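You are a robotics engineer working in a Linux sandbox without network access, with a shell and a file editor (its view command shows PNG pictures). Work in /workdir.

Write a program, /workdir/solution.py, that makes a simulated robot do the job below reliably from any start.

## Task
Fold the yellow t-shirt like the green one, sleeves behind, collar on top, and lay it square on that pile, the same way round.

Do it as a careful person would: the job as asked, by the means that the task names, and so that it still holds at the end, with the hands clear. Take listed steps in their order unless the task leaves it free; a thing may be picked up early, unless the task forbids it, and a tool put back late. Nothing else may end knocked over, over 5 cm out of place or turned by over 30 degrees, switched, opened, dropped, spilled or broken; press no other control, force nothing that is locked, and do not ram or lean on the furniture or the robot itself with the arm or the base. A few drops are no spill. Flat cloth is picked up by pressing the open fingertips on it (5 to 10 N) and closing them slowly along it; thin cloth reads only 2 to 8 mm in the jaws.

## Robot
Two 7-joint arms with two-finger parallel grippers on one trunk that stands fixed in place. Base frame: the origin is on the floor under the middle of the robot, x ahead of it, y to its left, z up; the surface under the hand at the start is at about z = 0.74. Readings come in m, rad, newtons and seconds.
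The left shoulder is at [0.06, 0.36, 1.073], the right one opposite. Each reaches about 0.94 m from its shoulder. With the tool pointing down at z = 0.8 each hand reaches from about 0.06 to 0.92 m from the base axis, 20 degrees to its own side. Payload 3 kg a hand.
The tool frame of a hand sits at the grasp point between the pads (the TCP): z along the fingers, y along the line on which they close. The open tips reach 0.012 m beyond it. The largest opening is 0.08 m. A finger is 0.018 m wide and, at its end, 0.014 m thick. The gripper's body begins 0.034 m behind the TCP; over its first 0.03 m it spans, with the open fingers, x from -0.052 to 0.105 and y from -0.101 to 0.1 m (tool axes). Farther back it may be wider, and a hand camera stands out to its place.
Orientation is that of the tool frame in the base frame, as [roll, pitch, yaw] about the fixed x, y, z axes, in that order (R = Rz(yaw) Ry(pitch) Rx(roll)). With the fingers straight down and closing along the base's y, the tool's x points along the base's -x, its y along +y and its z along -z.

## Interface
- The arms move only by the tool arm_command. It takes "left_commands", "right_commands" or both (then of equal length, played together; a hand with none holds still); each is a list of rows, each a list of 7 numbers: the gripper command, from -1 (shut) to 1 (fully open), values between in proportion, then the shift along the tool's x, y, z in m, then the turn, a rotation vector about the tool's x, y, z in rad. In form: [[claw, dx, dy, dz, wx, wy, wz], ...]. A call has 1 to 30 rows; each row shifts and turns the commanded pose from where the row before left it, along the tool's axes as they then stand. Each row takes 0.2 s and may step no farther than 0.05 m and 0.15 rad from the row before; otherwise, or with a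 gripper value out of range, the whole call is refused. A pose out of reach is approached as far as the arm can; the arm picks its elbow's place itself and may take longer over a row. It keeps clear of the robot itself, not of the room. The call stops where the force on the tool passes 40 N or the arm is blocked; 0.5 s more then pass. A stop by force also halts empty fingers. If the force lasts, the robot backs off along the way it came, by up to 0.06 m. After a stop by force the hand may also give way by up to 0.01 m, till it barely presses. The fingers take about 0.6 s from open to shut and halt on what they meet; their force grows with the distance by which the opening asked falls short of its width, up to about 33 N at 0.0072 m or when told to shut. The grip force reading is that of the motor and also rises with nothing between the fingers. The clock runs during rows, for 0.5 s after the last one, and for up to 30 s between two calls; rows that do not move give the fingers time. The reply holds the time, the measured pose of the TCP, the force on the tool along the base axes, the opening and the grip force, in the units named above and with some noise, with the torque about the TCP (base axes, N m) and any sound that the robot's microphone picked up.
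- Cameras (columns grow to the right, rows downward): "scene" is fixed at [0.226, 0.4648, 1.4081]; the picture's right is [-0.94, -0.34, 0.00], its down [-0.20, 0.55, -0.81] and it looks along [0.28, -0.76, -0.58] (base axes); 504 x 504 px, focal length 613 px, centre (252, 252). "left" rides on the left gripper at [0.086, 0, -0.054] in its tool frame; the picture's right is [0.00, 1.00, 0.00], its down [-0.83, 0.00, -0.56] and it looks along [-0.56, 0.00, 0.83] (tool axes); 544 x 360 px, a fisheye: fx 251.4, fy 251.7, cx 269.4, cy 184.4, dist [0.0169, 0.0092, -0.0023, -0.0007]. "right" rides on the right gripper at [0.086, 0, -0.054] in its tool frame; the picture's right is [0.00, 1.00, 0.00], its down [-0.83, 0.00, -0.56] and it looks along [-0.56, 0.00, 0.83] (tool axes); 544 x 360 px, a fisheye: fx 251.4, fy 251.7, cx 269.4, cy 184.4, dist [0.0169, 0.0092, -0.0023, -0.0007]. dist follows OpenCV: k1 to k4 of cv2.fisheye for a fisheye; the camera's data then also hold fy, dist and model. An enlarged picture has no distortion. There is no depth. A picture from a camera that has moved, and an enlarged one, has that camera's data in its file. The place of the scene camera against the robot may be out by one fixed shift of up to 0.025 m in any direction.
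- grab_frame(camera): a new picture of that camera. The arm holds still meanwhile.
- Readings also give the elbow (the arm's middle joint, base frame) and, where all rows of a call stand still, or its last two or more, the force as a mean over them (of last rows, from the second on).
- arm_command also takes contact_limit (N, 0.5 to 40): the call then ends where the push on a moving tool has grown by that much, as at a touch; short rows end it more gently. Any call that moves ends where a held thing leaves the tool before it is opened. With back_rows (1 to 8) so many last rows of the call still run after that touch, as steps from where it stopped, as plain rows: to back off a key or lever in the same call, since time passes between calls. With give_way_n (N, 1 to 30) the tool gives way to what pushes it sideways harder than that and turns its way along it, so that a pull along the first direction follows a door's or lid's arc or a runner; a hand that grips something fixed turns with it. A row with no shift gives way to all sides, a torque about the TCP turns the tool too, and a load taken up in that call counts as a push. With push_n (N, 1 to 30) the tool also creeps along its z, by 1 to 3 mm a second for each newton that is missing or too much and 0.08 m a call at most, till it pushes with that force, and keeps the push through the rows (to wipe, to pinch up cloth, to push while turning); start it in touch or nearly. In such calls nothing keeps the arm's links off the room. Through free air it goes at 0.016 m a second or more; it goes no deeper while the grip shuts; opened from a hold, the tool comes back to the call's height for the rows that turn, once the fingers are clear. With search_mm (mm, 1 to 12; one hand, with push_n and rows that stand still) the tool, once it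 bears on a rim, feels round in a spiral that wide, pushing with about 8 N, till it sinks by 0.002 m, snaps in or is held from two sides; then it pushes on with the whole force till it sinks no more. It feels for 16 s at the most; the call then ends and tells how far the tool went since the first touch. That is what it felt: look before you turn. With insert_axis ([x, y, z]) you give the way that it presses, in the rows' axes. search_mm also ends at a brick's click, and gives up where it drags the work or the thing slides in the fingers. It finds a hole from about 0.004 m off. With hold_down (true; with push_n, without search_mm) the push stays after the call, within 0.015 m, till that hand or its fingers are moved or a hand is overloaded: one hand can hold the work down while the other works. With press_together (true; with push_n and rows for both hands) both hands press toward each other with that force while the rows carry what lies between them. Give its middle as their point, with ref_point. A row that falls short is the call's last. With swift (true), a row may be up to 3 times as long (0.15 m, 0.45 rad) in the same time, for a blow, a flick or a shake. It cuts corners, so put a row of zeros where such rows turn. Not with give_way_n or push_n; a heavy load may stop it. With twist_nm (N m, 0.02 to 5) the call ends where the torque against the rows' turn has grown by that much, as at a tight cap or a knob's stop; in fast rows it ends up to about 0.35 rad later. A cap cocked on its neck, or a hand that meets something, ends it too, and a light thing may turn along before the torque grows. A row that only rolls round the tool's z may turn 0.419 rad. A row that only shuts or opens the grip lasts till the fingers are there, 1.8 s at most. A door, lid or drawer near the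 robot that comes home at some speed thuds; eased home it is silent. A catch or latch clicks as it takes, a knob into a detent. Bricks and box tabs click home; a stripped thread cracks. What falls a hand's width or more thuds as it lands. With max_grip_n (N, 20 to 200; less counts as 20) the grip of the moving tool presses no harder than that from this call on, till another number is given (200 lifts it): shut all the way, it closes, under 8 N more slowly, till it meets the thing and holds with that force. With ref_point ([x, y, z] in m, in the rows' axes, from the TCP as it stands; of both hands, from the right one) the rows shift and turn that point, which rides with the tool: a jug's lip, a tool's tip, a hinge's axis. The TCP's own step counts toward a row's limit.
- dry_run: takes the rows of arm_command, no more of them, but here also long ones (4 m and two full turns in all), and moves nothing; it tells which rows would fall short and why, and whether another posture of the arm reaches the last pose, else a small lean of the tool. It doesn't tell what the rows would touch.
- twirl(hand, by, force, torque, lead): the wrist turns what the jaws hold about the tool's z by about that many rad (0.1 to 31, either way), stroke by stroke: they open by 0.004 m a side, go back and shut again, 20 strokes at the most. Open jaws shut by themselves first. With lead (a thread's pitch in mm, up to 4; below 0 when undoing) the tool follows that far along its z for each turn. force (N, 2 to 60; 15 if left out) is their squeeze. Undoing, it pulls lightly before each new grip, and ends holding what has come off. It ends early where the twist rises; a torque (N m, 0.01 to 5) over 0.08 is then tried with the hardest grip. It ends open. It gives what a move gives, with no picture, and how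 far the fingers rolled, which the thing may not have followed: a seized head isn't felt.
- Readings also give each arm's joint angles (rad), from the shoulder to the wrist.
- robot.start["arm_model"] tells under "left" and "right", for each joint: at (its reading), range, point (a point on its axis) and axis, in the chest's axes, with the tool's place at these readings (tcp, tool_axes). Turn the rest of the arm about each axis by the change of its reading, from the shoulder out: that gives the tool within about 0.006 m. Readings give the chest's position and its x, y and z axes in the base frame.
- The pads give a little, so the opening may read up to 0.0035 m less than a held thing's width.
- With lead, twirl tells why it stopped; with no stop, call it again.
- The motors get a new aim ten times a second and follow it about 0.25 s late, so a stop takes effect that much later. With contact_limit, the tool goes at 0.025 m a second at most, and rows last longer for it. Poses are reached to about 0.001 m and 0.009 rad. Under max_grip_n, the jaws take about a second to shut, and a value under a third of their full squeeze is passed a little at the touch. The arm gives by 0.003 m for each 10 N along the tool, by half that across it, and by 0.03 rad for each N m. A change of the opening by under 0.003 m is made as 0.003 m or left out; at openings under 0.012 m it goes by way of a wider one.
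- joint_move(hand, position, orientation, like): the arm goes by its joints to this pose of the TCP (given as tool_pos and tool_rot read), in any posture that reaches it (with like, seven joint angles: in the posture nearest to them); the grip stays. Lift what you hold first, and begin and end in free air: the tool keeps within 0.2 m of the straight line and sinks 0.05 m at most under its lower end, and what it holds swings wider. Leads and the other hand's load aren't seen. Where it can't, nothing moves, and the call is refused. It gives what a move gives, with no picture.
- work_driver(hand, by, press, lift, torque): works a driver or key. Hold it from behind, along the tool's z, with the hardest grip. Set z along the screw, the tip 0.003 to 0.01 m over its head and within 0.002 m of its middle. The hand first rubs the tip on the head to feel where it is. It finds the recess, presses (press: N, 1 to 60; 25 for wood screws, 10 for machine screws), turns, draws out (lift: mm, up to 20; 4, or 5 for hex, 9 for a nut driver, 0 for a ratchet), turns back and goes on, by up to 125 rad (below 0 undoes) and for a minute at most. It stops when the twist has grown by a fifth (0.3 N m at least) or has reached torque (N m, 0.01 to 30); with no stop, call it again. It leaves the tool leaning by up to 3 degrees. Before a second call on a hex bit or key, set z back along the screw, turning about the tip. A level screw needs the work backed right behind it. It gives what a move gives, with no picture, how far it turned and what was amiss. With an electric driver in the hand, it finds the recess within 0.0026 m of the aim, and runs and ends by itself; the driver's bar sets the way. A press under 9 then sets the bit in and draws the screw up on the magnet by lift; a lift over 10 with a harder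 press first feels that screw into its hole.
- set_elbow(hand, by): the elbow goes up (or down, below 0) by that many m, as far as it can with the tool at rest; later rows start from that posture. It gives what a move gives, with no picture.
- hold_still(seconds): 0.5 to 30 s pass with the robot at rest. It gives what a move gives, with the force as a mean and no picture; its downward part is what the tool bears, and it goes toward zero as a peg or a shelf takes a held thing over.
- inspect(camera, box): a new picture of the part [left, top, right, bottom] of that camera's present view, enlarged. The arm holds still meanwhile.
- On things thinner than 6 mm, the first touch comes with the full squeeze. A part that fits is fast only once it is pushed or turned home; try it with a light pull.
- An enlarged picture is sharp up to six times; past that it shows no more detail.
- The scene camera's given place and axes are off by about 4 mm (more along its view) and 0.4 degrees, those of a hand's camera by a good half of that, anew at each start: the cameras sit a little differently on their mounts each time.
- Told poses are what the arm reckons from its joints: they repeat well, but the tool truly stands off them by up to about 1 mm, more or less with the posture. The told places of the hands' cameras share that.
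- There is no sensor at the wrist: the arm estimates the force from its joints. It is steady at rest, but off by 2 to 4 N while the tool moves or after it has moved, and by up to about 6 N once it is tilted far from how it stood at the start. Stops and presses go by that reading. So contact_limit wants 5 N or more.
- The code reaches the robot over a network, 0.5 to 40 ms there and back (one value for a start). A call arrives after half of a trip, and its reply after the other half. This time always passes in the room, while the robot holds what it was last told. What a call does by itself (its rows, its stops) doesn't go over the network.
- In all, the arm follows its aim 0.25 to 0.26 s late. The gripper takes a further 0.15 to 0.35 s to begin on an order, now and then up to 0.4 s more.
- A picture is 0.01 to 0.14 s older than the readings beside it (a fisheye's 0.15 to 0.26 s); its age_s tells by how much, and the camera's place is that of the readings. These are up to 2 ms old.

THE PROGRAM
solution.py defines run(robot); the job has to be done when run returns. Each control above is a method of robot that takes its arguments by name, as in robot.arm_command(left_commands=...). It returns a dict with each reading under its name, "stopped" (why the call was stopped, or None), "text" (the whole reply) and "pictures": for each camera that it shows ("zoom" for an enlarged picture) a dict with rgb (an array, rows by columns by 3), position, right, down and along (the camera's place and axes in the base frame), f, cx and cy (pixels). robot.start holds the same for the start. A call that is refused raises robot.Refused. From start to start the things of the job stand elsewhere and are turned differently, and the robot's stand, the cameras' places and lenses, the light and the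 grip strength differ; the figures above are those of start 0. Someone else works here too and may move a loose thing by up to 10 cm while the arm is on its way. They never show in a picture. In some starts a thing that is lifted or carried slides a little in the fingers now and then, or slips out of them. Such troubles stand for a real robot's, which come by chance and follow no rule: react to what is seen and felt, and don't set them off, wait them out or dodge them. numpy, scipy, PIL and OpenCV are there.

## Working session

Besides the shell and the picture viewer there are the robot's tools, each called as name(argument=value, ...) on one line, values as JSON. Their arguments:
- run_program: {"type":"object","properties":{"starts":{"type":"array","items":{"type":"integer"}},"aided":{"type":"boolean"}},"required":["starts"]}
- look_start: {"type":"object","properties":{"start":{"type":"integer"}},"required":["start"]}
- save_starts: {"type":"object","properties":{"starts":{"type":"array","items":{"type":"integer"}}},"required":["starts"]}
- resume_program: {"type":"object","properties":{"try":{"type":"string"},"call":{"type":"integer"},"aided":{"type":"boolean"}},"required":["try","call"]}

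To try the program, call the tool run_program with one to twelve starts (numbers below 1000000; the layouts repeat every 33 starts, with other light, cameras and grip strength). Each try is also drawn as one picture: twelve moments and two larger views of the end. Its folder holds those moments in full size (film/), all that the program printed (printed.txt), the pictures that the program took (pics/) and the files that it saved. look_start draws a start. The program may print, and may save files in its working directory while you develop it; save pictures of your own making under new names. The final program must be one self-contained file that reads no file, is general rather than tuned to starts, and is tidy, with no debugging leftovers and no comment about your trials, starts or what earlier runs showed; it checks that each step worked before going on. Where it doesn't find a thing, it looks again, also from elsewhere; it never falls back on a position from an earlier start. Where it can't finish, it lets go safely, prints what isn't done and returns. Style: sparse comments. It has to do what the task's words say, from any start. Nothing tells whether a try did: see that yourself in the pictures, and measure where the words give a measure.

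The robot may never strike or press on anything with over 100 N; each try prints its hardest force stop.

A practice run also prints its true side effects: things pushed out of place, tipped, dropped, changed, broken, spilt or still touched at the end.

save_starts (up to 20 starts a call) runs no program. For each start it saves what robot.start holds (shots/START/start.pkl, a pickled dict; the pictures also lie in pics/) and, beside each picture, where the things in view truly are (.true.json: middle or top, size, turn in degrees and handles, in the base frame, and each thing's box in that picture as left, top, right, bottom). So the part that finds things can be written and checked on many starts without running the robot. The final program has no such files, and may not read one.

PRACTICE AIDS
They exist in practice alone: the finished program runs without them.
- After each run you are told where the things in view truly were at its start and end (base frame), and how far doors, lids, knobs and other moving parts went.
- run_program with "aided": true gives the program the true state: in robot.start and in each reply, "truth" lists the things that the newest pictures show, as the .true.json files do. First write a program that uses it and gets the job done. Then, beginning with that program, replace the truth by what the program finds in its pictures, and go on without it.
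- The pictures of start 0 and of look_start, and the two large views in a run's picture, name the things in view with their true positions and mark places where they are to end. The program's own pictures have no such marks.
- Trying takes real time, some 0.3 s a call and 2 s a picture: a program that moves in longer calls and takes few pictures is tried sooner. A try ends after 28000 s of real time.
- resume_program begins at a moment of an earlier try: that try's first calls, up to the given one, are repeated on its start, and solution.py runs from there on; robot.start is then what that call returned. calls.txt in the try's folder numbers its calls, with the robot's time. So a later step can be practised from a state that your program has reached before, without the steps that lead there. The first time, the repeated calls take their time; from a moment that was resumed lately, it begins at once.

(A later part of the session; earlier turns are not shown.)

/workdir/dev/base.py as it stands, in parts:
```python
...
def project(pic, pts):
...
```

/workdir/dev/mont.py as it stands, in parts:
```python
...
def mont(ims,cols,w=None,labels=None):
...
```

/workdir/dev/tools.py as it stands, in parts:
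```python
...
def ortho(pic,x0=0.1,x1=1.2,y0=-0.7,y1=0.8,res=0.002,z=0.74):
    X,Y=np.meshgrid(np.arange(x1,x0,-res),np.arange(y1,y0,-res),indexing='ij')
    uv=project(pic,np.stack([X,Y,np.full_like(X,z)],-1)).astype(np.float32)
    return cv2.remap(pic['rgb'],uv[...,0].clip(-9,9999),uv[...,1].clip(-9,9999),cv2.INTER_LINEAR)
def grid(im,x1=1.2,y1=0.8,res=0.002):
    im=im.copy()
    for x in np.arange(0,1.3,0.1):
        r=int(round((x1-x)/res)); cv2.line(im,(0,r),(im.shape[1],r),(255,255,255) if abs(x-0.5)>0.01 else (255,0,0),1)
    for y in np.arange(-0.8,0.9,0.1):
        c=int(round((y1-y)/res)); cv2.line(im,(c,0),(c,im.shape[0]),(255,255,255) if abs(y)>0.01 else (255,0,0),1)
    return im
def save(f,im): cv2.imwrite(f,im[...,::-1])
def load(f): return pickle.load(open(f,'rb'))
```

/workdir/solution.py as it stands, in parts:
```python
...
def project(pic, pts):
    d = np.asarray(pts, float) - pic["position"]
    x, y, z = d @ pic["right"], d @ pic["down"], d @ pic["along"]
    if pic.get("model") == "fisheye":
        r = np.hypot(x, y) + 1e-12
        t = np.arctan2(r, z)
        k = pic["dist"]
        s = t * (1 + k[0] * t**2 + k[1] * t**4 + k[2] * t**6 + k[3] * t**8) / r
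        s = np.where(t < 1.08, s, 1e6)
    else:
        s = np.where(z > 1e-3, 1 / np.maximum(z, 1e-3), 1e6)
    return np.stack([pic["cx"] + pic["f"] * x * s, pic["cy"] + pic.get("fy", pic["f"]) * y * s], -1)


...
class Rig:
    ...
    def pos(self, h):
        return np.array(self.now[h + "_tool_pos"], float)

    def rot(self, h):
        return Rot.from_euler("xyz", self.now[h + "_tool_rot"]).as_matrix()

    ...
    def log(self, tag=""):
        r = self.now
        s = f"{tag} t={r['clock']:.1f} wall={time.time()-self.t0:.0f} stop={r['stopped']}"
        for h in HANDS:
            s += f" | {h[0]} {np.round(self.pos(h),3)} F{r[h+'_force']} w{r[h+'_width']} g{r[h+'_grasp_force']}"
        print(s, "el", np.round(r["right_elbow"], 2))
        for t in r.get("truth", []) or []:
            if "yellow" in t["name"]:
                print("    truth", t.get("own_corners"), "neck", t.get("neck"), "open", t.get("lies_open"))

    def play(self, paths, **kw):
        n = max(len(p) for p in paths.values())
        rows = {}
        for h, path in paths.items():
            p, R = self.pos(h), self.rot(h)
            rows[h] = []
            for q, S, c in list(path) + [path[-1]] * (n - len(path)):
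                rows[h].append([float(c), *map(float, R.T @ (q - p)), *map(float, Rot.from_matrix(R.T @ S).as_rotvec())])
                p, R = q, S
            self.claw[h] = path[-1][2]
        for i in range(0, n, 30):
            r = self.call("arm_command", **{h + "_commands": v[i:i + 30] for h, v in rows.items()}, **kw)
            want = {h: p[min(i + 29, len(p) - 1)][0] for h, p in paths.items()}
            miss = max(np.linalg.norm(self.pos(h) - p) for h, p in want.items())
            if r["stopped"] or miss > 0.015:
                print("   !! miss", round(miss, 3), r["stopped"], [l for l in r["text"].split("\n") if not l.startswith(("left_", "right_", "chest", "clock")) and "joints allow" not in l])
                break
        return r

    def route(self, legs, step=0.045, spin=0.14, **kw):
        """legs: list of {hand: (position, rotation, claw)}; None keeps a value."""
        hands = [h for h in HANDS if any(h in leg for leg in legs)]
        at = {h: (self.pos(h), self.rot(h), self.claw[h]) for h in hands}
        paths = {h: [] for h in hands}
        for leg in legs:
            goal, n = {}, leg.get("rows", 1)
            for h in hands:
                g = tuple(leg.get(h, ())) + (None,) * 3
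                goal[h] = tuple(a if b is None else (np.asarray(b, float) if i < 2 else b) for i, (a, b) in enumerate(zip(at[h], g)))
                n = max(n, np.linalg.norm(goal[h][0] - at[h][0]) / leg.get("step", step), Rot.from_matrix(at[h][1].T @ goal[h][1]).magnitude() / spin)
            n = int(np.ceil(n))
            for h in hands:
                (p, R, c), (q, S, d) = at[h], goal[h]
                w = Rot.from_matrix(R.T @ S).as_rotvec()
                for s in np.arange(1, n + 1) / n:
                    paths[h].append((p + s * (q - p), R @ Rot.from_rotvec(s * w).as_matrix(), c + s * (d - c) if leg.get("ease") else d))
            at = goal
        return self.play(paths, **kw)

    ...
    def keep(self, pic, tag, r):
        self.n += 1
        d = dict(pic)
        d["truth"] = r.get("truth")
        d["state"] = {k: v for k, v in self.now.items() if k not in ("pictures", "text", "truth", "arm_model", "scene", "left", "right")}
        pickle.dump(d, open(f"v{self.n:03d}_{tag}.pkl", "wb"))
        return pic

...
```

View /workdir/dev/m1.png

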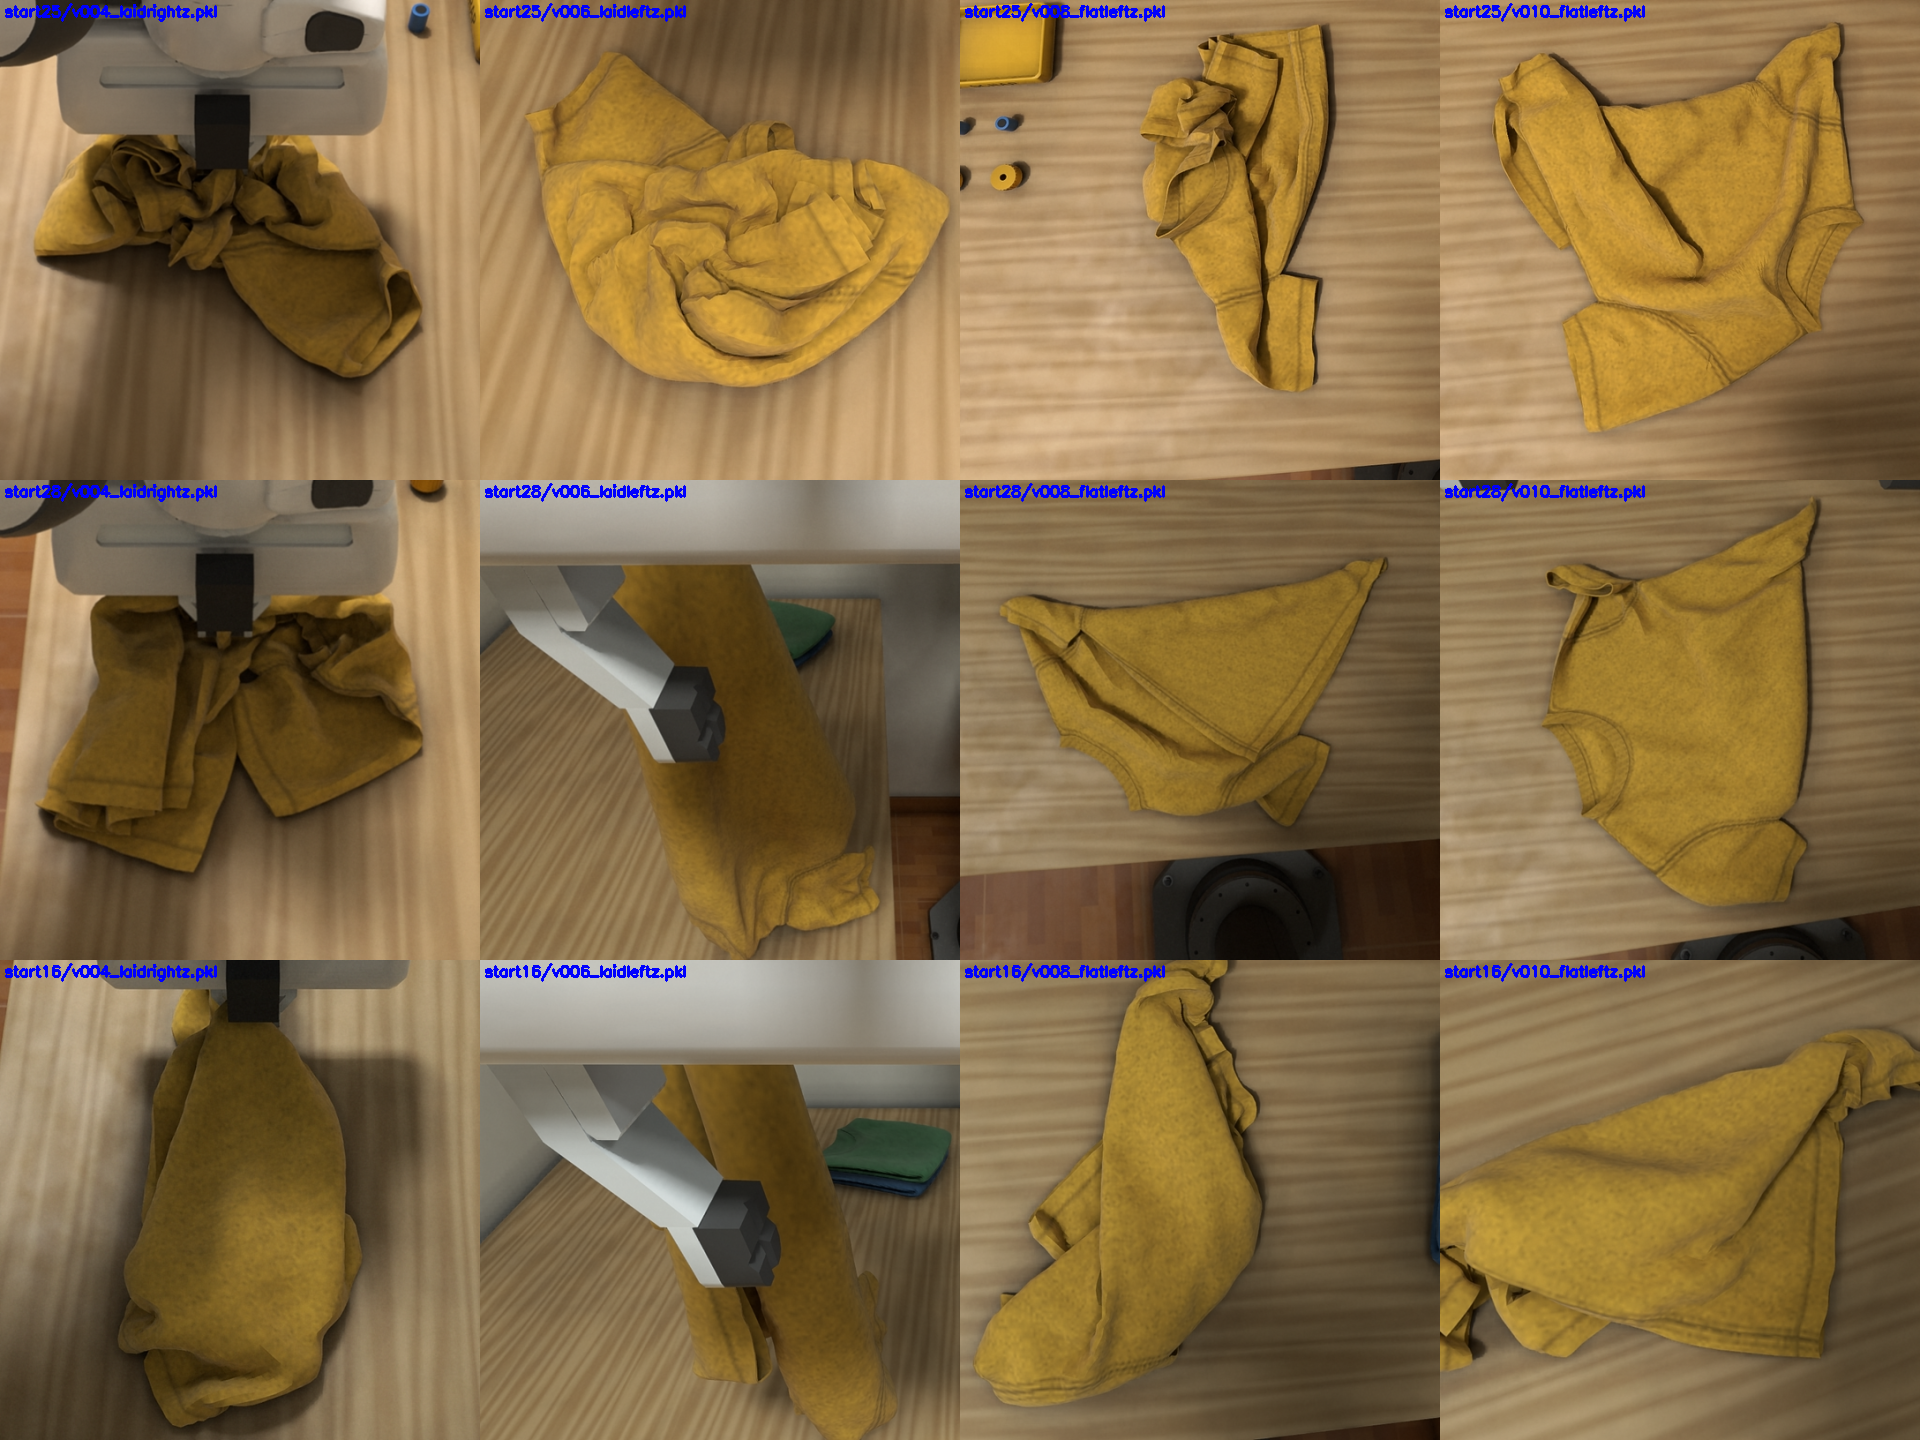

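```bash
cd /workdir; python3 -c "
from dev.tools import *
ims=[]
for f in ['005_start25/v010_flatleftz','005_start28/v008_flatleftz','005_start28/v010_flatleftz']:
    p=load('runs/'+f+'.pkl')
    im=grid(ortho(p,0.3,0.9,-0.2,0.4,0.001,0.745),0.9,0.4,0.001)
    t=[t for t in p['truth'] if 'yellow' in t['name']][0]
    for i,q in enumerate(t['own_corners']+[t['neck']]):
        c=(int((0.4-q[1])*1000),int((0.9-q[0])*1000)); cv2.circle(im,c,5,(0,0,255),-1); cv2.putText(im,str(i),c,0,0.7,(0,0,255),2)
    ims.append(im)
a=np.hstack(ims)
ims=[]
for s in [4,6,9,25,28,5,11,16]:
    p=load(f'runs/005_start{s}/v001_heapleft.pkl')
    f=cv2.GaussianBlur(p['rgb'].astype(np.float32),(0,0),0.8)+2
    r=f[...,2]/np.sqrt(f[...,0]*f[...,1])
    t=[t for t in p['truth'] if 'yellow' in t['name']][0]
    u,v=project(p,t['centre']).astype(int); u2,v2=project(p,[0.55,0.25,0.74]).astype(int)
    print(s,np.median(p['rgb'][v-10:v+10,u-10:u+10].reshape(-1,3),0),np.percentile(r[v-10:v+10,u-10:u+10],[5,50,95]).round(2),np.median(p['rgb'][v2-20:v2+20,u2-20:u2+20].reshape(-1,3),0),np.percentile(r[v2-20:v2+20,u2-20:u2+20],[5,50,95]).round(2))
    ims.append(p['rgb'])
b=mont(ims,4,a.shape[1]//4)
save('dev/m1.png',np.vstack([a[:,:b.shape[1]],b]))
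"
```

```text
4 [183.  135.   50.5] [0.32 0.33 0.36] [203. 166. 122.] [0.64 0.66 0.68]
6 [136. 105.  41.] [0.34 0.36 0.38] [175. 154. 120.] [0.71 0.73 0.75]
9 [118.  95.  37.] [0.34 0.36 0.4 ] [165. 151. 120.] [0.73 0.76 0.79]
25 [178. 133.  49.] [0.31 0.32 0.35] [195. 161. 116.] [0.63 0.66 0.68]
28 [134. 102.  38.] [0.31 0.33 0.36] [156. 134.  98.] [0.65 0.68 0.71]
5 [148. 113.  44.] [0.34 0.35 0.38] [202. 176. 140.] [0.72 0.74 0.76]
11 [131. 106.  43.] [0.36 0.38 0.41] [147. 132. 105.] [0.73 0.76 0.78]
16 [142. 111.  42.] [0.33 0.35 0.38] [166. 146. 111.] [0.69 0.71 0.73]
```

View /workdir/dev/m1.png

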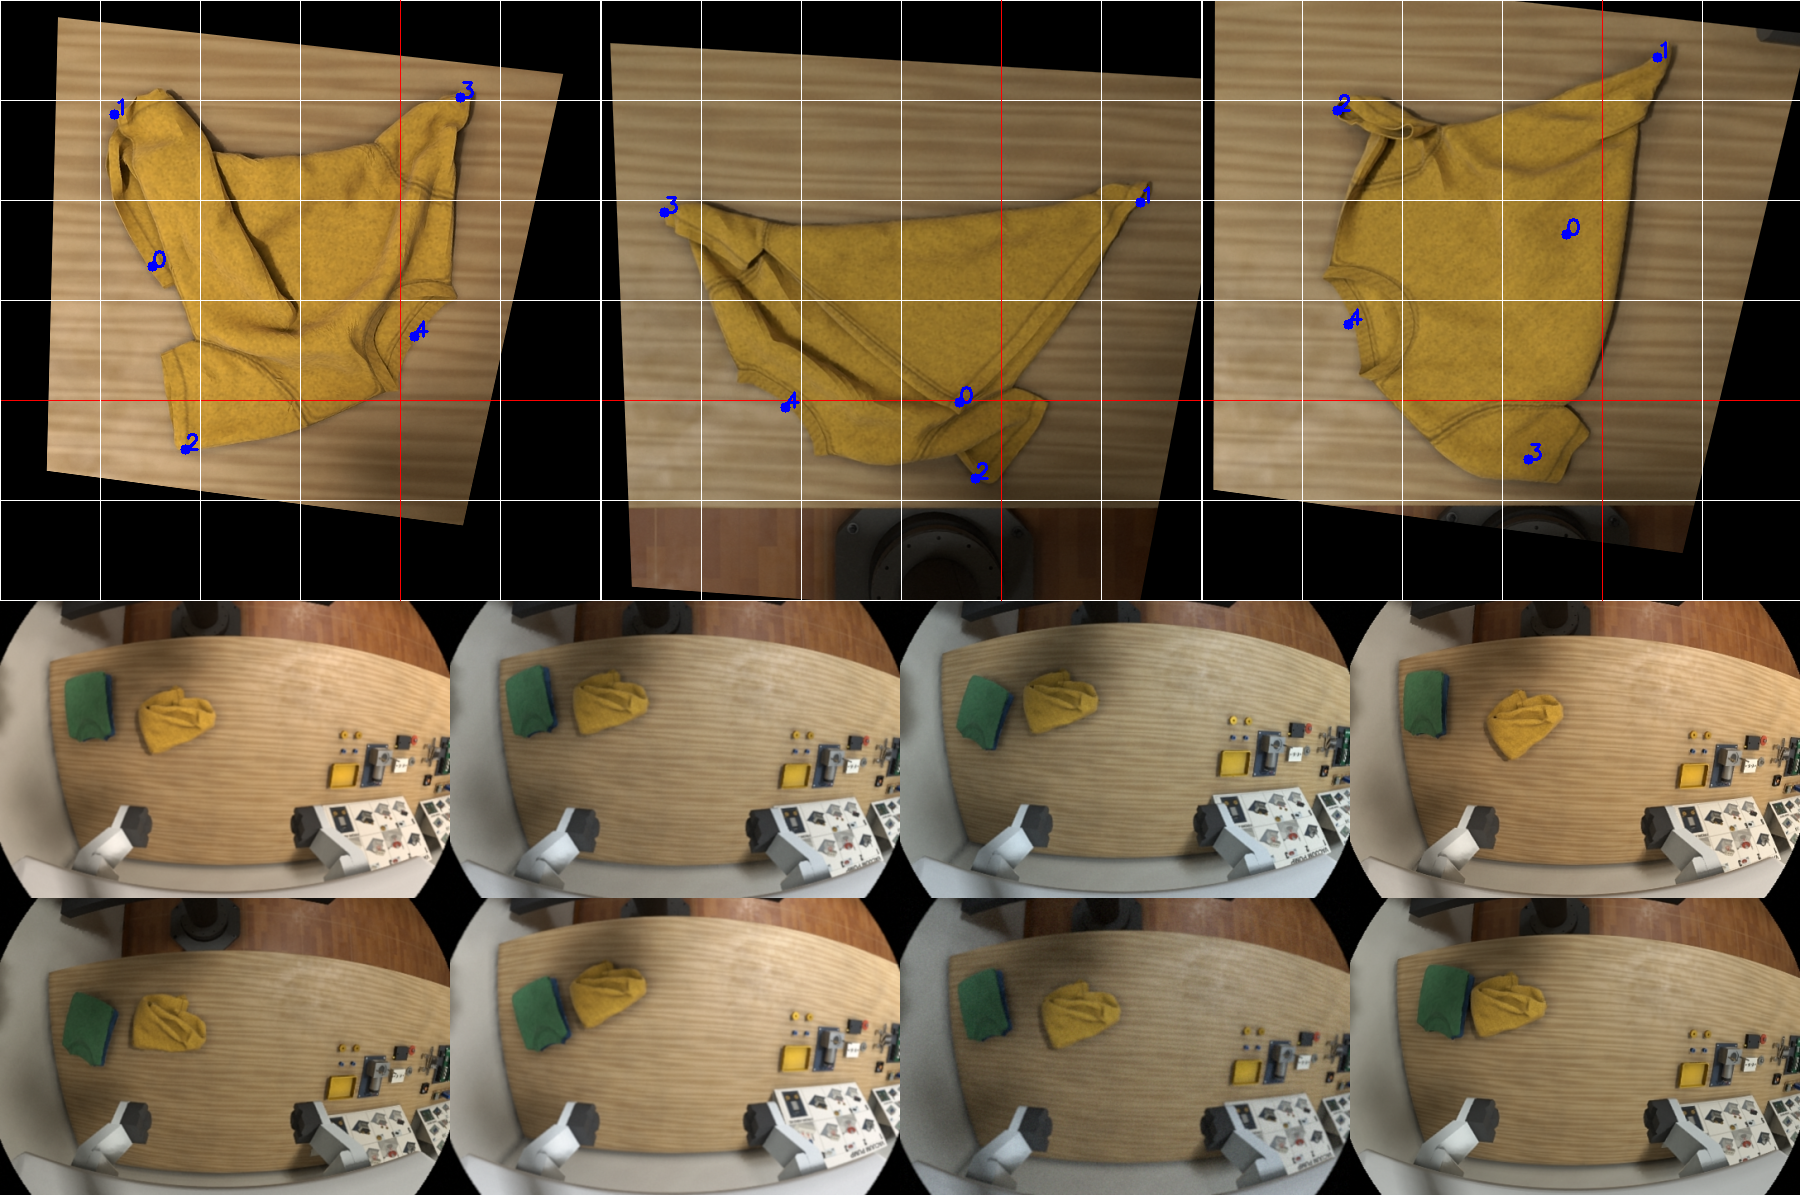

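```bash
cd /workdir; cat > dev/base.py <<'E'
import time, pickle, os
import cv2
import numpy as np
from scipy import ndimage
from scipy.spatial.transform import Rotation as Rot

HANDS = ("left", "right")
SIDE = {"left": 1, "right": -1}
TABLE = 0.74
TIP = 0.012
DOWN = np.diag([-1.0, 1.0, -1.0])
UP = np.array([0.0, 0.0, 1.0])
STRETCH = 0.70
LOG = []


def note(*a):
    with open("log.txt", "a") as f:
        print(*a, file=f)


class Trouble(Exception):
    pass


def unit(v):
    v = np.asarray(v, float)
    return v / (np.linalg.norm(v) + 1e-12)


def norm(v):
    return np.linalg.norm(v, axis=-1)


def perp(v):
    return np.array([-v[1], v[0]])


def heading(v):
    return np.arctan2(v[1], v[0])


def turn(axis, angle):
    return Rot.from_rotvec(unit(axis) * angle).as_matrix()


def down(yaw=0.0, tilt=0.0):
    """Fingers down; yaw 0 has the camera on the robot's side; tilt > 0 raises the camera."""
    return turn(UP, yaw) @ DOWN @ turn([0, 1, 0], tilt)


def shoulder(h):
    return np.array([0.06, 0.36 * SIDE[h], 1.073])


def wrist(h, p, R):
    z = R[:, 2]
    flange = np.asarray(p) - 0.207 * z
    fore = unit(flange - shoulder(h)) - 0.35 * UP
    return flange - 0.088 * unit(fore - z * (fore @ z))


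def span(h, p, R):
    return norm(wrist(h, p, R) - shoulder(h))


def lean(h, p, R):
    """R, with the fingers leant away from the shoulder as far as the reach requires."""
    axis = np.cross(p - shoulder(h), UP)
    lo, hi = 0.0, 0.9 + np.clip(1.3 * (p[2] - 0.85), 0, 0.6)
    if span(h, p, R) < STRETCH:
        return R
    for _ in range(8):
        mid = (lo + hi) / 2
        lo, hi = (lo, mid) if span(h, p, turn(axis, mid) @ R) < STRETCH else (mid, hi)
    return turn(axis, hi) @ R


def project(pic, pts):
    d = np.asarray(pts, float) - pic["position"]
    x, y, z = d @ pic["right"], d @ pic["down"], d @ pic["along"]
    if pic.get("model") == "fisheye":
        r = np.hypot(x, y) + 1e-12
        t = np.arctan2(r, z)
        k, q = pic["dist"], t * t
        s = t * (1 + q * (k[0] + q * (k[1] + q * (k[2] + q * k[3])))) / r
        s = np.where(t < 1.05, s, 1e6)
    else:
        s = np.where(z > 1e-3, 1 / np.maximum(z, 1e-3), 1e6)
    return np.stack([pic["cx"] + pic["f"] * x * s, pic["cy"] + pic.get("fy", pic["f"]) * y * s], -1)


def rays(pic, uv):
    uv = np.asarray(uv, float)
    x = (uv[..., 0] - pic["cx"]) / pic["f"]
    y = (uv[..., 1] - pic["cy"]) / pic.get("fy", pic["f"])
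    z = np.ones_like(x)
    if pic.get("model") == "fisheye":
        r = np.hypot(x, y) + 1e-12
        t, k = r.copy(), pic["dist"]
        for _ in range(6):
            t = r / (1 + k[0] * t**2 + k[1] * t**4 + k[2] * t**6 + k[3] * t**8)
        x, y, z = x / r * np.sin(t), y / r * np.sin(t), np.cos(t)
    d = x[..., None] * pic["right"] + y[..., None] * pic["down"] + z[..., None] * pic["along"]
    return d / np.linalg.norm(d, axis=-1, keepdims=True)


def claw_of(width):
    return width / 0.04 - 1


class Rig:
    def __init__(self, robot):
        self.robot = robot
        self.now = robot.start
        self.claw = {h: (claw_of(self.width(h)) if self.width(h) > 0.02 else -1.0) for h in HANDS}
        self.claw = {h: min(c, 1.0) for h, c in self.claw.items()}
        self.aim = {h: self.rot(h) for h in HANDS}
        self.n = 0
        self.t0 = time.time()

    def pos(self, h):
        return np.array(self.now[h + "_tool_pos"], float)

    def rot(self, h):
        return Rot.from_euler("xyz", self.now[h + "_tool_rot"]).as_matrix()

    def width(self, h):
        return self.now[h + "_width"]

    def call(self, name, **kw):
        self.now = getattr(self.robot, name)(**kw)
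        return self.now

    def log(self, tag=""):
        r = self.now
        s = f"{tag} t={r['clock']:.1f}/{time.time()-self.t0:.0f}"
        for h in HANDS:
            s += f" | {h[0]} {np.round(self.pos(h),3)} F{r[h+'_force']} w{r[h+'_width']}"
        note(s, "el", np.round(r["right_elbow"][1], 2))
        for t in r.get("truth", []) or []:
            if "yellow" in t["name"]:
                note("    truth", t.get("own_corners"), "neck", t.get("neck"), "open", t.get("lies_open"))

    def plan(self, legs, speed, spin):
        """legs: list of {hand: (position, rotation, claw)}; None keeps a value."""
        hands = [h for h in HANDS if any(h in leg for leg in legs)]
        at = {h: (self.pos(h), self.aim[h], self.claw[h]) for h in hands}
        path = [{h: (self.pos(h), self.rot(h), self.claw[h]) for h in hands}]
        for leg in legs:
            goal, n = {}, leg.get("rows", 1)
            for h in hands:
                g = tuple(leg.get(h, ())) + (None,) * 3
                goal[h] = tuple(a if b is None else (np.asarray(b, float) if i < 2 else b) for i, (a, b) in enumerate(zip(at[h], g)))
                n = max(n, norm(goal[h][0] - at[h][0]) / (0.2 * leg.get("speed", speed)), Rot.from_matrix(at[h][1].T @ goal[h][1]).magnitude() / (0.2 * spin))
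            n = int(np.ceil(n))
            for s in np.arange(1, n + 1) / n:
                row = {}
                for h in hands:
                    (p, R, _), (q, S, c) = at[h], goal[h]
                    p = p + s * (q - p)
                    row[h] = p, lean(h, p, R @ Rot.from_rotvec(s * Rot.from_matrix(R.T @ S).as_rotvec()).as_matrix()), c
                last = path[-1]
                w = {h: Rot.from_matrix(last[h][1].T @ row[h][1]).as_rotvec() for h in hands}
                m = int(max(norm(v) for v in w.values()) / (0.22 * spin)) + 1
                for k in np.arange(1, m + 1) / m:
                    path.append({h: (last[h][0] + k * (row[h][0] - last[h][0]), last[h][1] @ Rot.from_rotvec(k * w[h]).as_matrix(), row[h][2]) for h in hands})
            at = goal
        return path, at

    @staticmethod
    def rows(path):
        return {h + "_commands": [[float(b[h][2]), *map(float, a[h][1].T @ (b[h][0] - a[h][0])), *map(float, Rot.from_matrix(a[h][1].T @ b[h][1]).as_rotvec())]
                                  for a, b in zip(path, path[1:])] for h in path[0]}

    def route(self, *legs, speed=0.24, spin=1.3, slack=0.012, **kw):
        path, end = self.plan(legs, speed, spin)
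        for i in range(0, len(path) - 1, 30):
            part = [{h: (self.pos(h), self.rot(h), None) for h in end}] + path[i + 1:i + 31]
            rows = self.rows(part)
            d = self.robot.dry_run(**rows)
            if "short" in d["text"] or not LOG:
                LOG.append(1)
                note("   dry", {k: v for k, v in d.items() if not k.startswith(("left_", "right_", "chest", "truth", "pictures"))})
            if "other arm" in d["text"]:
                raise Trouble("the arms would meet")
            swift = any(norm(r[1:4]) > 0.0495 or norm(r[4:]) > 0.149 for v in rows.values() for r in v)
            r = self.call("arm_command", **rows, swift=bool(swift), **kw)
            miss = max(norm(self.pos(h) - part[-1][h][0]) for h in end)
            for h in end:
                self.claw[h] = part[-1][h][2]
            if r["stopped"] or miss > slack:
                note("   !! miss", round(miss, 3), [l for l in r["text"].split("\n") if not l.startswith(("left_", "right_", "chest", "clock")) and "joints allow" not in l])
                for h in end:
                    self.aim[h] = self.rot(h)
                self.log("trouble")
                raise Trouble(r["stopped"] or "out of reach")
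        for h in end:
            self.aim[h] = end[h][1]

    def keep(self, pic, tag, r):
        self.n += 1
        d = dict(pic)
        d["truth"] = r.get("truth")
        d["state"] = {k: v for k, v in self.now.items() if k not in ("pictures", "text", "truth", "arm_model", "scene", "left", "right")}
        pickle.dump(d, open(f"v{self.n:03d}_{tag}.pkl", "wb"))
        return pic

    def shot(self, cam, tag=""):
        r = self.robot.grab_frame(camera=cam)
        return self.keep(r["pictures"][cam], tag + "_" + cam[0], r)

    def zoom(self, cam, box, tag=""):
        r = self.robot.inspect(camera=cam, box=[int(b) for b in box])
        return self.keep(r["pictures"]["zoom"], tag + "_" + cam[0] + "z", r)


RES = 0.002
X0, X1, Y0, Y1 = 0.1, 1.2, -0.7, 0.8
GRID = np.stack(np.meshgrid(np.arange(X1, X0, -RES), np.arange(Y1, Y0, -RES), indexing="ij"), -1)


def to_px(p):
    p = np.asarray(p, float)
    return np.stack([(Y1 - p[..., 1]) / RES, (X1 - p[..., 0]) / RES], -1)


def to_xy(uv):
    uv = np.asarray(uv, float)
    return np.stack([X1 - uv[..., 1] * RES, Y1 - uv[..., 0] * RES], -1)


def top_view(pic, z=TABLE):
    coarse = GRID[::5, ::5]
    uv = project(pic, np.dstack([GRID, np.full(GRID.shape[:2], z)])).clip(-9, 9999).astype(np.float32)
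    return cv2.remap(pic["rgb"], uv[..., 0], uv[..., 1], cv2.INTER_LINEAR)


def chroma(rgb):
    f = np.log(cv2.GaussianBlur(rgb.astype(np.float32), (0, 0), 0.8) + 2)
    return f[..., 1] - f[..., 0], f[..., 2] - (f[..., 0] + f[..., 1]) / 2, f[..., 1]


def biggest(m):
    n, lab, st, _ = cv2.connectedComponentsWithStats(m.astype(np.uint8))
    return lab == 1 + np.argmax(st[1:, 4]) if n > 1 else lab > 0


def opened(m, k):
    return cv2.morphologyEx(m.astype(np.uint8), cv2.MORPH_OPEN, np.ones((k, k), np.uint8)) > 0


def wood_colour(gr, bl, lum):
    like = (gr > -0.4) & (gr < 0) & (bl > -0.62) & (bl < -0.15) & (lum > 3.5)
    return np.median(gr[like]), np.median(bl[like])


def yellow_mask(rgb):
    gr, bl, lum = chroma(rgb)
    g0, b0 = wood_colour(gr, bl, lum)
    m = (bl < b0 - 0.36) & (gr > g0 - 0.27) & (gr < g0 + 0.1)
    return biggest(opened(m, 3))


def outline(m):
    c = max(cv2.findContours(m.astype(np.uint8), cv2.RETR_EXTERNAL, cv2.CHAIN_APPROX_NONE)[0], key=len)
    return to_xy(c[:, 0])


def pinch_pose(h, p, across, prefer=None):
    """Tool rotation that closes along `across` at p, tilted about that line if the reach requires."""
    azimuth = heading(p[:2] - shoulder(h)[:2])
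    prefer = -SIDE[h] * np.pi / 2 if prefer is None else prefer
    best = None
    for k in range(-3, 3):
        yaw = heading(across) + np.pi / 2 + k * np.pi
        if not -3.7 < SIDE[h] * (yaw - azimuth) < 1.7:
            continue
        for tilt in (0, 0.12, -0.12, 0.24, -0.24, 0.36, 0.48, 0.6):
            R = down(yaw, tilt)
            cost = abs(yaw - prefer) + 2 * abs(tilt)
            if span(h, p, R) < STRETCH - 0.003 and (best is None or cost < best[0]):
                best = cost, R, yaw, tilt
    return best and best[1]


def pinch(g, spots, opening=0.05, force=6.0, tag="pinch", top=TABLE + 0.008):
    """spots: {hand: (xy, rotation)}"""
    c = claw_of(opening)
    g.route({h: ([*p, top + 0.07], R, c) for h, (p, R) in spots.items()}, {h: ([*p, top + TIP],) for h, (p, R) in spots.items()} | {"rows": 3}, slack=0.03)
    g.log(tag + " near")
    rows = [[c, 0, 0, 0, 0, 0, 0]] * 2 + [[float(k), 0, 0, 0, 0, 0, 0] for k in np.linspace(c, -1, 4)[1:]]
    r = g.call("arm_command", **{h + "_commands": rows for h in spots}, push_n=force)
    for h in spots:
        g.claw[h] = -1.0
    g.log(tag + " shut")
    note("    ", [l for l in r["text"].split("\n") if not l.startswith(("left_", "right_", "chest", "clock")) and "joints allow" not in l])
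E
python3 -c "
from dev.tools import *
import glob
for f in sorted(glob.glob('runs/00[345]*/v*t.pkl'))[::4]:
    s=load(f)['state']
    for h in HANDS:
        p=np.array(s[h+'_tool_pos']);R=Rot.from_euler('xyz',s[h+'_tool_rot']).as_matrix()
        q=s[h+'_joint angles'][3]
        d=np.sqrt(0.3266**2+0.3928**2+2*0.3266*0.3928*np.cos(q-0.467))
        if d>0.66: print(h,round(span(h,p,R),3),round(d,3),q)
print(down(0,0.3)[:,0])
ims=[]
for s in [4,6,9,25,28,5,11,16]:
    p=load(f'runs/005_start{s}/v001_heapleft.pkl')
    t=time.time();im=top_view(p); m=yellow_mask(im); print(time.time()-t,m.sum())
"
```

```text
left 0.711 0.711 0.775
right 0.719 0.718 0.585
left 0.719 0.719 0.386
left 0.704 0.706 0.853
right 0.719 0.719 0.457
left 0.719 0.719 0.442
left 0.719 0.719 0.438
right 0.719 0.719 0.443
left 0.72 0.719 0.44
left 0.717 0.718 0.576
right 0.719 0.719 0.475
left 0.718 0.719 0.447
left 0.72 0.719 0.469
[-0.95533649  0.          0.29552021]
0.03652310371398926 7751
0.02396106719970703 7780
0.024010658264160156 7783
0.022159099578857422 7829
0.021775484085083008 7985
0.022415637969970703 7835
0.02263355255126953 7889
0.021828413009643555 7902
```

```bash
cd /workdir; cat >> dev/base.py <<'E'


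def classes(rgb):
    gr, bl, lum = chroma(rgb)
    g0, b0 = wood_colour(gr, bl, lum)
    yellow = (bl < b0 - 0.36) & (gr > g0 - 0.27) & (gr < g0 + 0.1)
    wood = (np.abs(bl - b0) < 0.17) & (np.abs(gr - g0) < 0.1) & (lum > 2.5)
    green = (gr > g0 + 0.4) & (bl < 0.25)
    return yellow, wood, green


def cloth_mask(pics, z=TABLE + 0.006):
    seen = [classes(top_view(p, z)) for p in pics]
    m = np.any([s[0] for s in seen], 0) & ~np.any([opened(s[1], 2) for s in seen], 0)
    return ndimage.binary_fill_holes(biggest(opened(m, 3)))


def look(g, hands, tag, fine=True):
    pics = [g.shot(h, tag) for h in hands]
    m = cloth_mask(pics)
    if fine:
        P = outline(m)
        near = []
        for h, pic in zip(hands, pics):
            uv = project(pic, np.c_[P, np.full(len(P), TABLE)]).clip(0, [544, 360])
            near.append(g.zoom(h, np.clip([*(uv.min(0) - 14), *(uv.max(0) + 14)], 0, [544, 360, 544, 360]), tag))
        m = cloth_mask(near)
    return m


def survey_site(pics):
    """Near edge of the table, wall, and the free span in y between pile and other things."""
    seen = [classes(top_view(p)) for p in pics]
    yellow, wood, green = (np.any([s[i] for s in seen], 0) for i in range(3))
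    shirt = biggest(opened(yellow, 3))
    pile = biggest(opened(green, 5))
    x, y = GRID[:, 0, 0], GRID[0, :, 1]
    bare = opened(seen[0][1] | shirt, 3)
    share = bare[:, (y > -0.15) & (y < 0.35)].mean(1)
    edge = x[biggest((share > 0.6)[:, None])[:, 0]].min()
    share = (wood | pile)[(x > edge + 0.02) & (x < edge + 0.5)].mean(0)
    wall = y[biggest(((share > 0.4) | (y > GRID[pile][:, 1].mean()))[:, None])[:, 0]].min()
    other = opened(~seen[0][1] & ~ndimage.binary_dilation(shirt, iterations=12), 4)
    other &= (GRID[..., 0] > edge + 0.03) & (GRID[..., 0] < min(edge + 0.55, 0.9)) & (GRID[..., 1] > 0.15)
    things = GRID[other]
    return dict(edge=edge, wall=wall, low=GRID[pile][:, 1].max() + 0.015, high=things[:, 1].min(), clear=things[things[:, 1] < 0.65][:, 0].min())
E
cat > dev/e4.py <<'E'

def natural(h):
    return down(-SIDE[h] * np.pi / 2)


def tip_spot(P, tip, h, inset=0.018):
    u = unit(tip - P[norm(P - tip) < 0.045].mean(0))
    p = tip - inset * u
    return p, pinch_pose(h, np.r_[p, TABLE + 0.016], perp(u))


def yellow_truth(g):
    return [t for t in g.now["truth"] if "yellow" in t["name"]][0]


def release(g, hands, rise=0.08):
    g.route({h: (None, None, claw_of(0.03)) for h in hands})
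    g.route({h: (g.pos(h) + rise * UP,) for h in hands})


def string_out(g, S, spot, length):
    X = S["X"]
    g.route({"left": ([*spot[0], 0.88], spot[1], claw_of(0.05))}, speed=0.45, spin=2)
    pinch(g, {"left": spot}, top=spot[2])
    if g.width("left") < 0.001:
        raise Trouble("missed")
    y0 = S["low"] + 0.06
    y1 = min(y0 + 0.55, S["high"] - 0.06 if X + 0.11 > S["clear"] else 0.5)
    p = g.pos("left")
    g.route({"left": (p + 0.12 * UP,), "right": ([0.33, -0.30, 1.15], down(0.6))}, {"left": ([X, y0 + 0.1, TABLE + length + 0.05], natural("left")), "speed": 0.35},
            {"left": ([X, y0, TABLE + length + 0.02],)}, {"left": ([X, y1 - 0.04, 0.80],), "speed": 0.3},
            {"left": ([X, y1, 0.775],), "right": ([X - 0.03, y1 - 0.42, 1.13], natural("right")), "speed": 0.4}, spin=2)
    g.log("laid")
    m = look(g, ["right"], "laid")
    P = GRID[m]
    hand = g.pos("left")[:2]
    d = norm(P - hand) * (P[:, 1] < hand[1])
    note("length", d.max())
    return P, P[np.argmax(d)], d.max()


def spread(g, S, gap, length, yc, way, end):
    def both(x, z):
        return {h: ([x, yc + SIDE[h] * gap / 2, z], natural(h)) for h in HANDS}
    x0 = end - way * (length + 0.03)
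    top = TABLE + length + 0.05
    mid = (g.pos("left") + g.pos("right")) / 2
    g.route({h: (g.pos(h) + 0.1 * UP,) for h in HANDS}, both(mid[0], top), both(mid[0], top - 0.06) | {"speed": 0.4}, both(mid[0], top) | {"speed": 0.4}, both(x0, top), speed=0.3)
    g.log("hung")
    g.route(both(x0, top - 0.05), both(end - way * 0.04, 0.79), both(end, 0.765))
    g.log("spread")
    release(g, HANDS)
    xc = end - way * length / 2
    g.route({h: ([min(xc, 0.6), yc + SIDE[h] * 0.17, 1.17], natural(h), 1.0) for h in HANDS}, speed=0.45)
    g.log("free")
    return look(g, HANDS, "flat")


def body(g):
    g.route({"left": ([0.38, 0.12, 1.25], down()), "right": ([0.38, -0.28, 1.2], down())}, speed=0.45)
    pics = [g.shot(h, "site") for h in HANDS]
    S = survey_site(pics)
    S["X"] = max(S["edge"] + 0.16, 0.48)
    note(S)
    P = GRID[cloth_mask(pics, 0.76)]
    c = P.mean(0)
    g.route({"left": ([c[0] - 0.03, c[1] + 0.1, 1.08], natural("left")), "right": ([0.33, -0.30, 1.15], down(0.6))}, speed=0.45, spin=2)
    P = GRID[cloth_mask([g.shot("left", "heap")], 0.76)]
    c = P.mean(0)
    var = int(round(g.robot.start["left_tool_pos"][0] * 1e4)) % 2
    d = [[1, -0.1], [0.2, 1]][var]
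    note("var", var)
    spot = tip_spot(P, P[np.argmax(P @ d)], "left", 0.022) + (0.757,)
    for k in range(4):
        P, tip, length = string_out(g, S, spot, 0.42 if k == 0 else 0.49)
        if length > 0.43:
            break
        spot = tip_spot(P, tip, "left") + (0.748,)
        release(g, ["left"])
        g.route({"left": (g.pos("left") + 0.04 * UP,), "right": ([0.33, -0.30, 1.15], down(0.6))}, speed=0.45, spin=2)
    else:
        raise Trouble("never long")
    spot = tip_spot(P, tip, "right")
    g.route({"right": ([*spot[0], 0.88], spot[1], claw_of(0.05))}, speed=0.45, spin=2)
    pinch(g, {"right": spot})
    gap = norm(g.pos("left") - g.pos("right"))
    note("gap", gap)
    yc = (S["low"] + S["high"]) / 2
    m = spread(g, S, gap + 0.005, 0.30, yc, 1, min(max(S["edge"] + 0.38, 0.72), 0.8))
    C = outline(m)
    neck = np.array(yellow_truth(g)["neck"][:2])
    i = np.argmin(norm(C - neck))
    spots = []
    for s in (1, -1):
        j = i
        while norm(C[j % len(C)] - neck) < 0.12:
            j += s
        t = unit(C[(j + 8) % len(C)] - C[(j - 8) % len(C)])
        n = perp(t)
        u, v = to_px(C[j % len(C)] + 0.01 * n).round().astype(int)
        n = n if m[v, u] else -n
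        spots.append((C[j % len(C)] + 0.01 * n, n))
    spots.sort(key=lambda s: -s[0][1])
    across = perp(unit(spots[0][0] - spots[1][0]))
    note("shoulders", spots)
    spots = {h: (p, pinch_pose(h, np.r_[p, 0.756], across)) for h, (p, n) in zip(HANDS, spots)}
    g.route({h: ([*s[0], 0.88], s[1], claw_of(0.045)) for h, s in spots.items()}, speed=0.45, spin=2)
    pinch(g, spots, 0.045)
    way = 1 if S["edge"] < 0.34 and var else -1
    note("way", way)
    spread(g, S, 0.235, 0.40, yc, way, 0.76 if way > 0 else max(S["edge"] + 0.06, 0.38))


def run(robot):
    g = Rig(robot)
    try:
        body(g)
        print("done")
    except Trouble as e:
        print("trouble", e)
E
cat dev/base.py dev/e4.py > solution.py; python3 -c "
from dev.tools import *
for s in [4,6,9,25,28,5,11,16]:
    p=load(f'runs/005_start{s}/v001_heapleft.pkl')
    print(s,{k:round(v,3) for k,v in survey_site([p]).items()})
"
cat > dev/fake.py <<'E'
"""Kinematic stand-in for the robot: catches plain coding errors before a real run."""
import sys,pickle,numpy as np,runpy,os,glob
from scipy.spatial.transform import Rotation as Rot
class Fake:
    class Refused(Exception): pass
    def __init__(s,start,pics=None):
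        s.start=pickle.load(open(f'/workdir/shots/{start}/start.pkl','rb'))
        import json
        s.start['truth']=json.load(open(f'/workdir/shots/{start}/pics/000_scene.true.json'))['things']
        s.st=dict(s.start); s.pics=pics; s.k=0
    def arm_command(s,swift=False,**kw):
        st=dict(s.st)
        for h in ('left','right'):
            rows=kw.get(h+'_commands')
            if not rows: continue
            assert 1<=len(rows)<=30
            p=np.array(st[h+'_tool_pos']);R=Rot.from_euler('xyz',st[h+'_tool_rot']).as_matrix()
            for r in rows:
                k=3 if swift else 1
                assert abs(r[0])<=1 and np.linalg.norm(r[1:4])<=0.05*k and np.linalg.norm(r[4:])<=0.15*k,r
                p=p+R@r[1:4];R=R@Rot.from_rotvec(r[4:]).as_matrix()
            st[h+'_tool_pos']=p.tolist();st[h+'_tool_rot']=Rot.from_matrix(R).as_euler('xyz').tolist();st[h+'_width']=max(0.004,(r[0]+1)*0.04)
        st['clock']+=0.5+0.2*max(len(kw.get(h+'_commands',[])) for h in ('left','right'))
        s.st=st; return st
    def dry_run(s,**kw): return {'text':'ok'}
    def _pic(s,name):
        p=pickle.load(open(s.pics[min(s.k,len(s.pics)-1)],'rb')); s.k+=1
        return dict(s.st,pictures={name:p})
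    def grab_frame(s,camera): return s._pic(camera)
    def inspect(s,camera,box): return s._pic('zoom')
    def hold_still(s,seconds): return s.st
if __name__=='__main__':
    os.makedirs('/tmp/f',exist_ok=True); os.chdir('/tmp/f'); os.system('rm -f /tmp/f/*')
    runpy.run_path('/workdir/solution.py')['run'](Fake(int(sys.argv[1]),['/workdir/'+f for f in sys.argv[2:]]))
    os.system('grep -v truth log.txt | cut -c1-150')
E
R=runs/005_start28; python3 dev/fake.py 28 $R/v001* $R/v001* $R/v001* $R/v001* $R/v001* $R/v007* $R/v008* $R/v007* $R/v007* $R/v008* $R/v008*
```

```text
4 {'edge': np.float64(0.334), 'wall': np.float64(-0.526), 'low': np.float64(-0.233), 'high': np.float64(0.356), 'clear': np.float64(0.608)}
6 {'edge': np.float64(0.328), 'wall': np.float64(-0.518), 'low': np.float64(-0.259), 'high': np.float64(0.464), 'clear': np.float64(0.608)}
9 {'edge': np.float64(0.286), 'wall': np.float64(-0.578), 'low': np.float64(-0.241), 'high': np.float64(0.342), 'clear': np.float64(0.428)}
25 {'edge': np.float64(0.332), 'wall': np.float64(-0.536), 'low': np.float64(-0.297), 'high': np.float64(0.362), 'clear': np.float64(0.606)}
28 {'edge': np.float64(0.392), 'wall': np.float64(-0.53), 'low': np.float64(-0.221), 'high': np.float64(0.338), 'clear': np.float64(0.428)}
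5 {'edge': np.float64(0.284), 'wall': np.float64(-0.534), 'low': np.float64(-0.211), 'high': np.float64(0.456), 'clear': np.float64(0.562)}
11 {'edge': np.float64(0.328), 'wall': np.float64(-0.532), 'low': np.float64(-0.251), 'high': np.float64(0.354), 'clear': np.float64(0.376)}
16 {'edge': np.float64(0.336), 'wall': np.float64(-0.534), 'low': np.float64(-0.193), 'high': np.float64(0.344), 'clear': np.float64(0.382)}Traceback (most recent call last):
  File "/workdir/dev/fake.py", line 34, in <module>
    runpy.run_path('/workdir/solution.py')['run'](Fake(int(sys.argv[1]),['/workdir/'+f for f in sys.argv[2:]]))
    ~~~~~~~~~~~~~~~~~~~~~~~~~~~~~~~~~~~~~~~~~~~~~^^^^^^^^^^^^^^^^^^^^^^^^^^^^^^^^^^^^^^^^^^^^^^^^^^^^^^^^^^^^^^
  File "/workdir/solution.py", line 460, in run
    body(g)
    ~~~~^^^
  File "/workdir/solution.py", line 418, in body
    P, tip, length = string_out(g, S, spot, 0.42 if k == 0 else 0.49)
                     ~~~~~~~~~~^^^^^^^^^^^^^^^^^^^^^^^^^^^^^^^^^^^^^^
  File "/workdir/solution.py", line 367, in string_out
    pinch(g, {"left": spot}, top=spot[2])
    ~~~~~^^^^^^^^^^^^^^^^^^^^^^^^^^^^^^^^
  File "/workdir/solution.py", line 290, in pinch
    g.route({h: ([*p, top + 0.07], R, c) for h, (p, R) in spots.items()}, {h: ([*p, top + TIP],) for h, (p, R) in spots.items()} | {"rows": 3}, slack=0.03)
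                                                ^^^^^^
ValueError: too many values to unpack (expected 2)
```

```bash
cd /workdir; python3 -c "
from dev.tools import *
ims=[]
for s in [4,9,28,16]:
    p=load(f'runs/005_start{s}/v001_heapleft.pkl')
    im=top_view(p); gr,bl,lum=chroma(im); g0,b0=wood_colour(gr,bl,lum)
    y,w,g=classes(im)
    ims+= [im, np.dstack([np.clip(128+(gr-g0)*500,0,255),np.clip(128+(bl-b0)*400,0,255),w*120]).astype(np.uint8)]
    sel=(GRID[...,0]>0.42)&(GRID[...,0]<0.58)&(GRID[...,1]>0.2)&(GRID[...,1]<0.7)
    print(np.percentile((gr-g0)[sel],[1,50,99]),np.percentile((bl-b0)[sel],[1,50,99]),b0)
save('dev/m1.png',mont(ims,4,450))
"
```

```text
[-0.00414275  0.0181179   0.03853503] [-0.00185692  0.05730915  0.11585567] -0.44861078
[-0.03186377  0.03484201  0.05746489] [-0.43253645  0.08085775  0.14678822] -0.34613442
[0.00873861 0.03270221 0.06071766] [0.02692543 0.08482242 0.17006892] -0.4525051
[0.00887104 0.03287101 0.05400907] [0.02865017 0.09048295 0.15147773] -0.41411448
```

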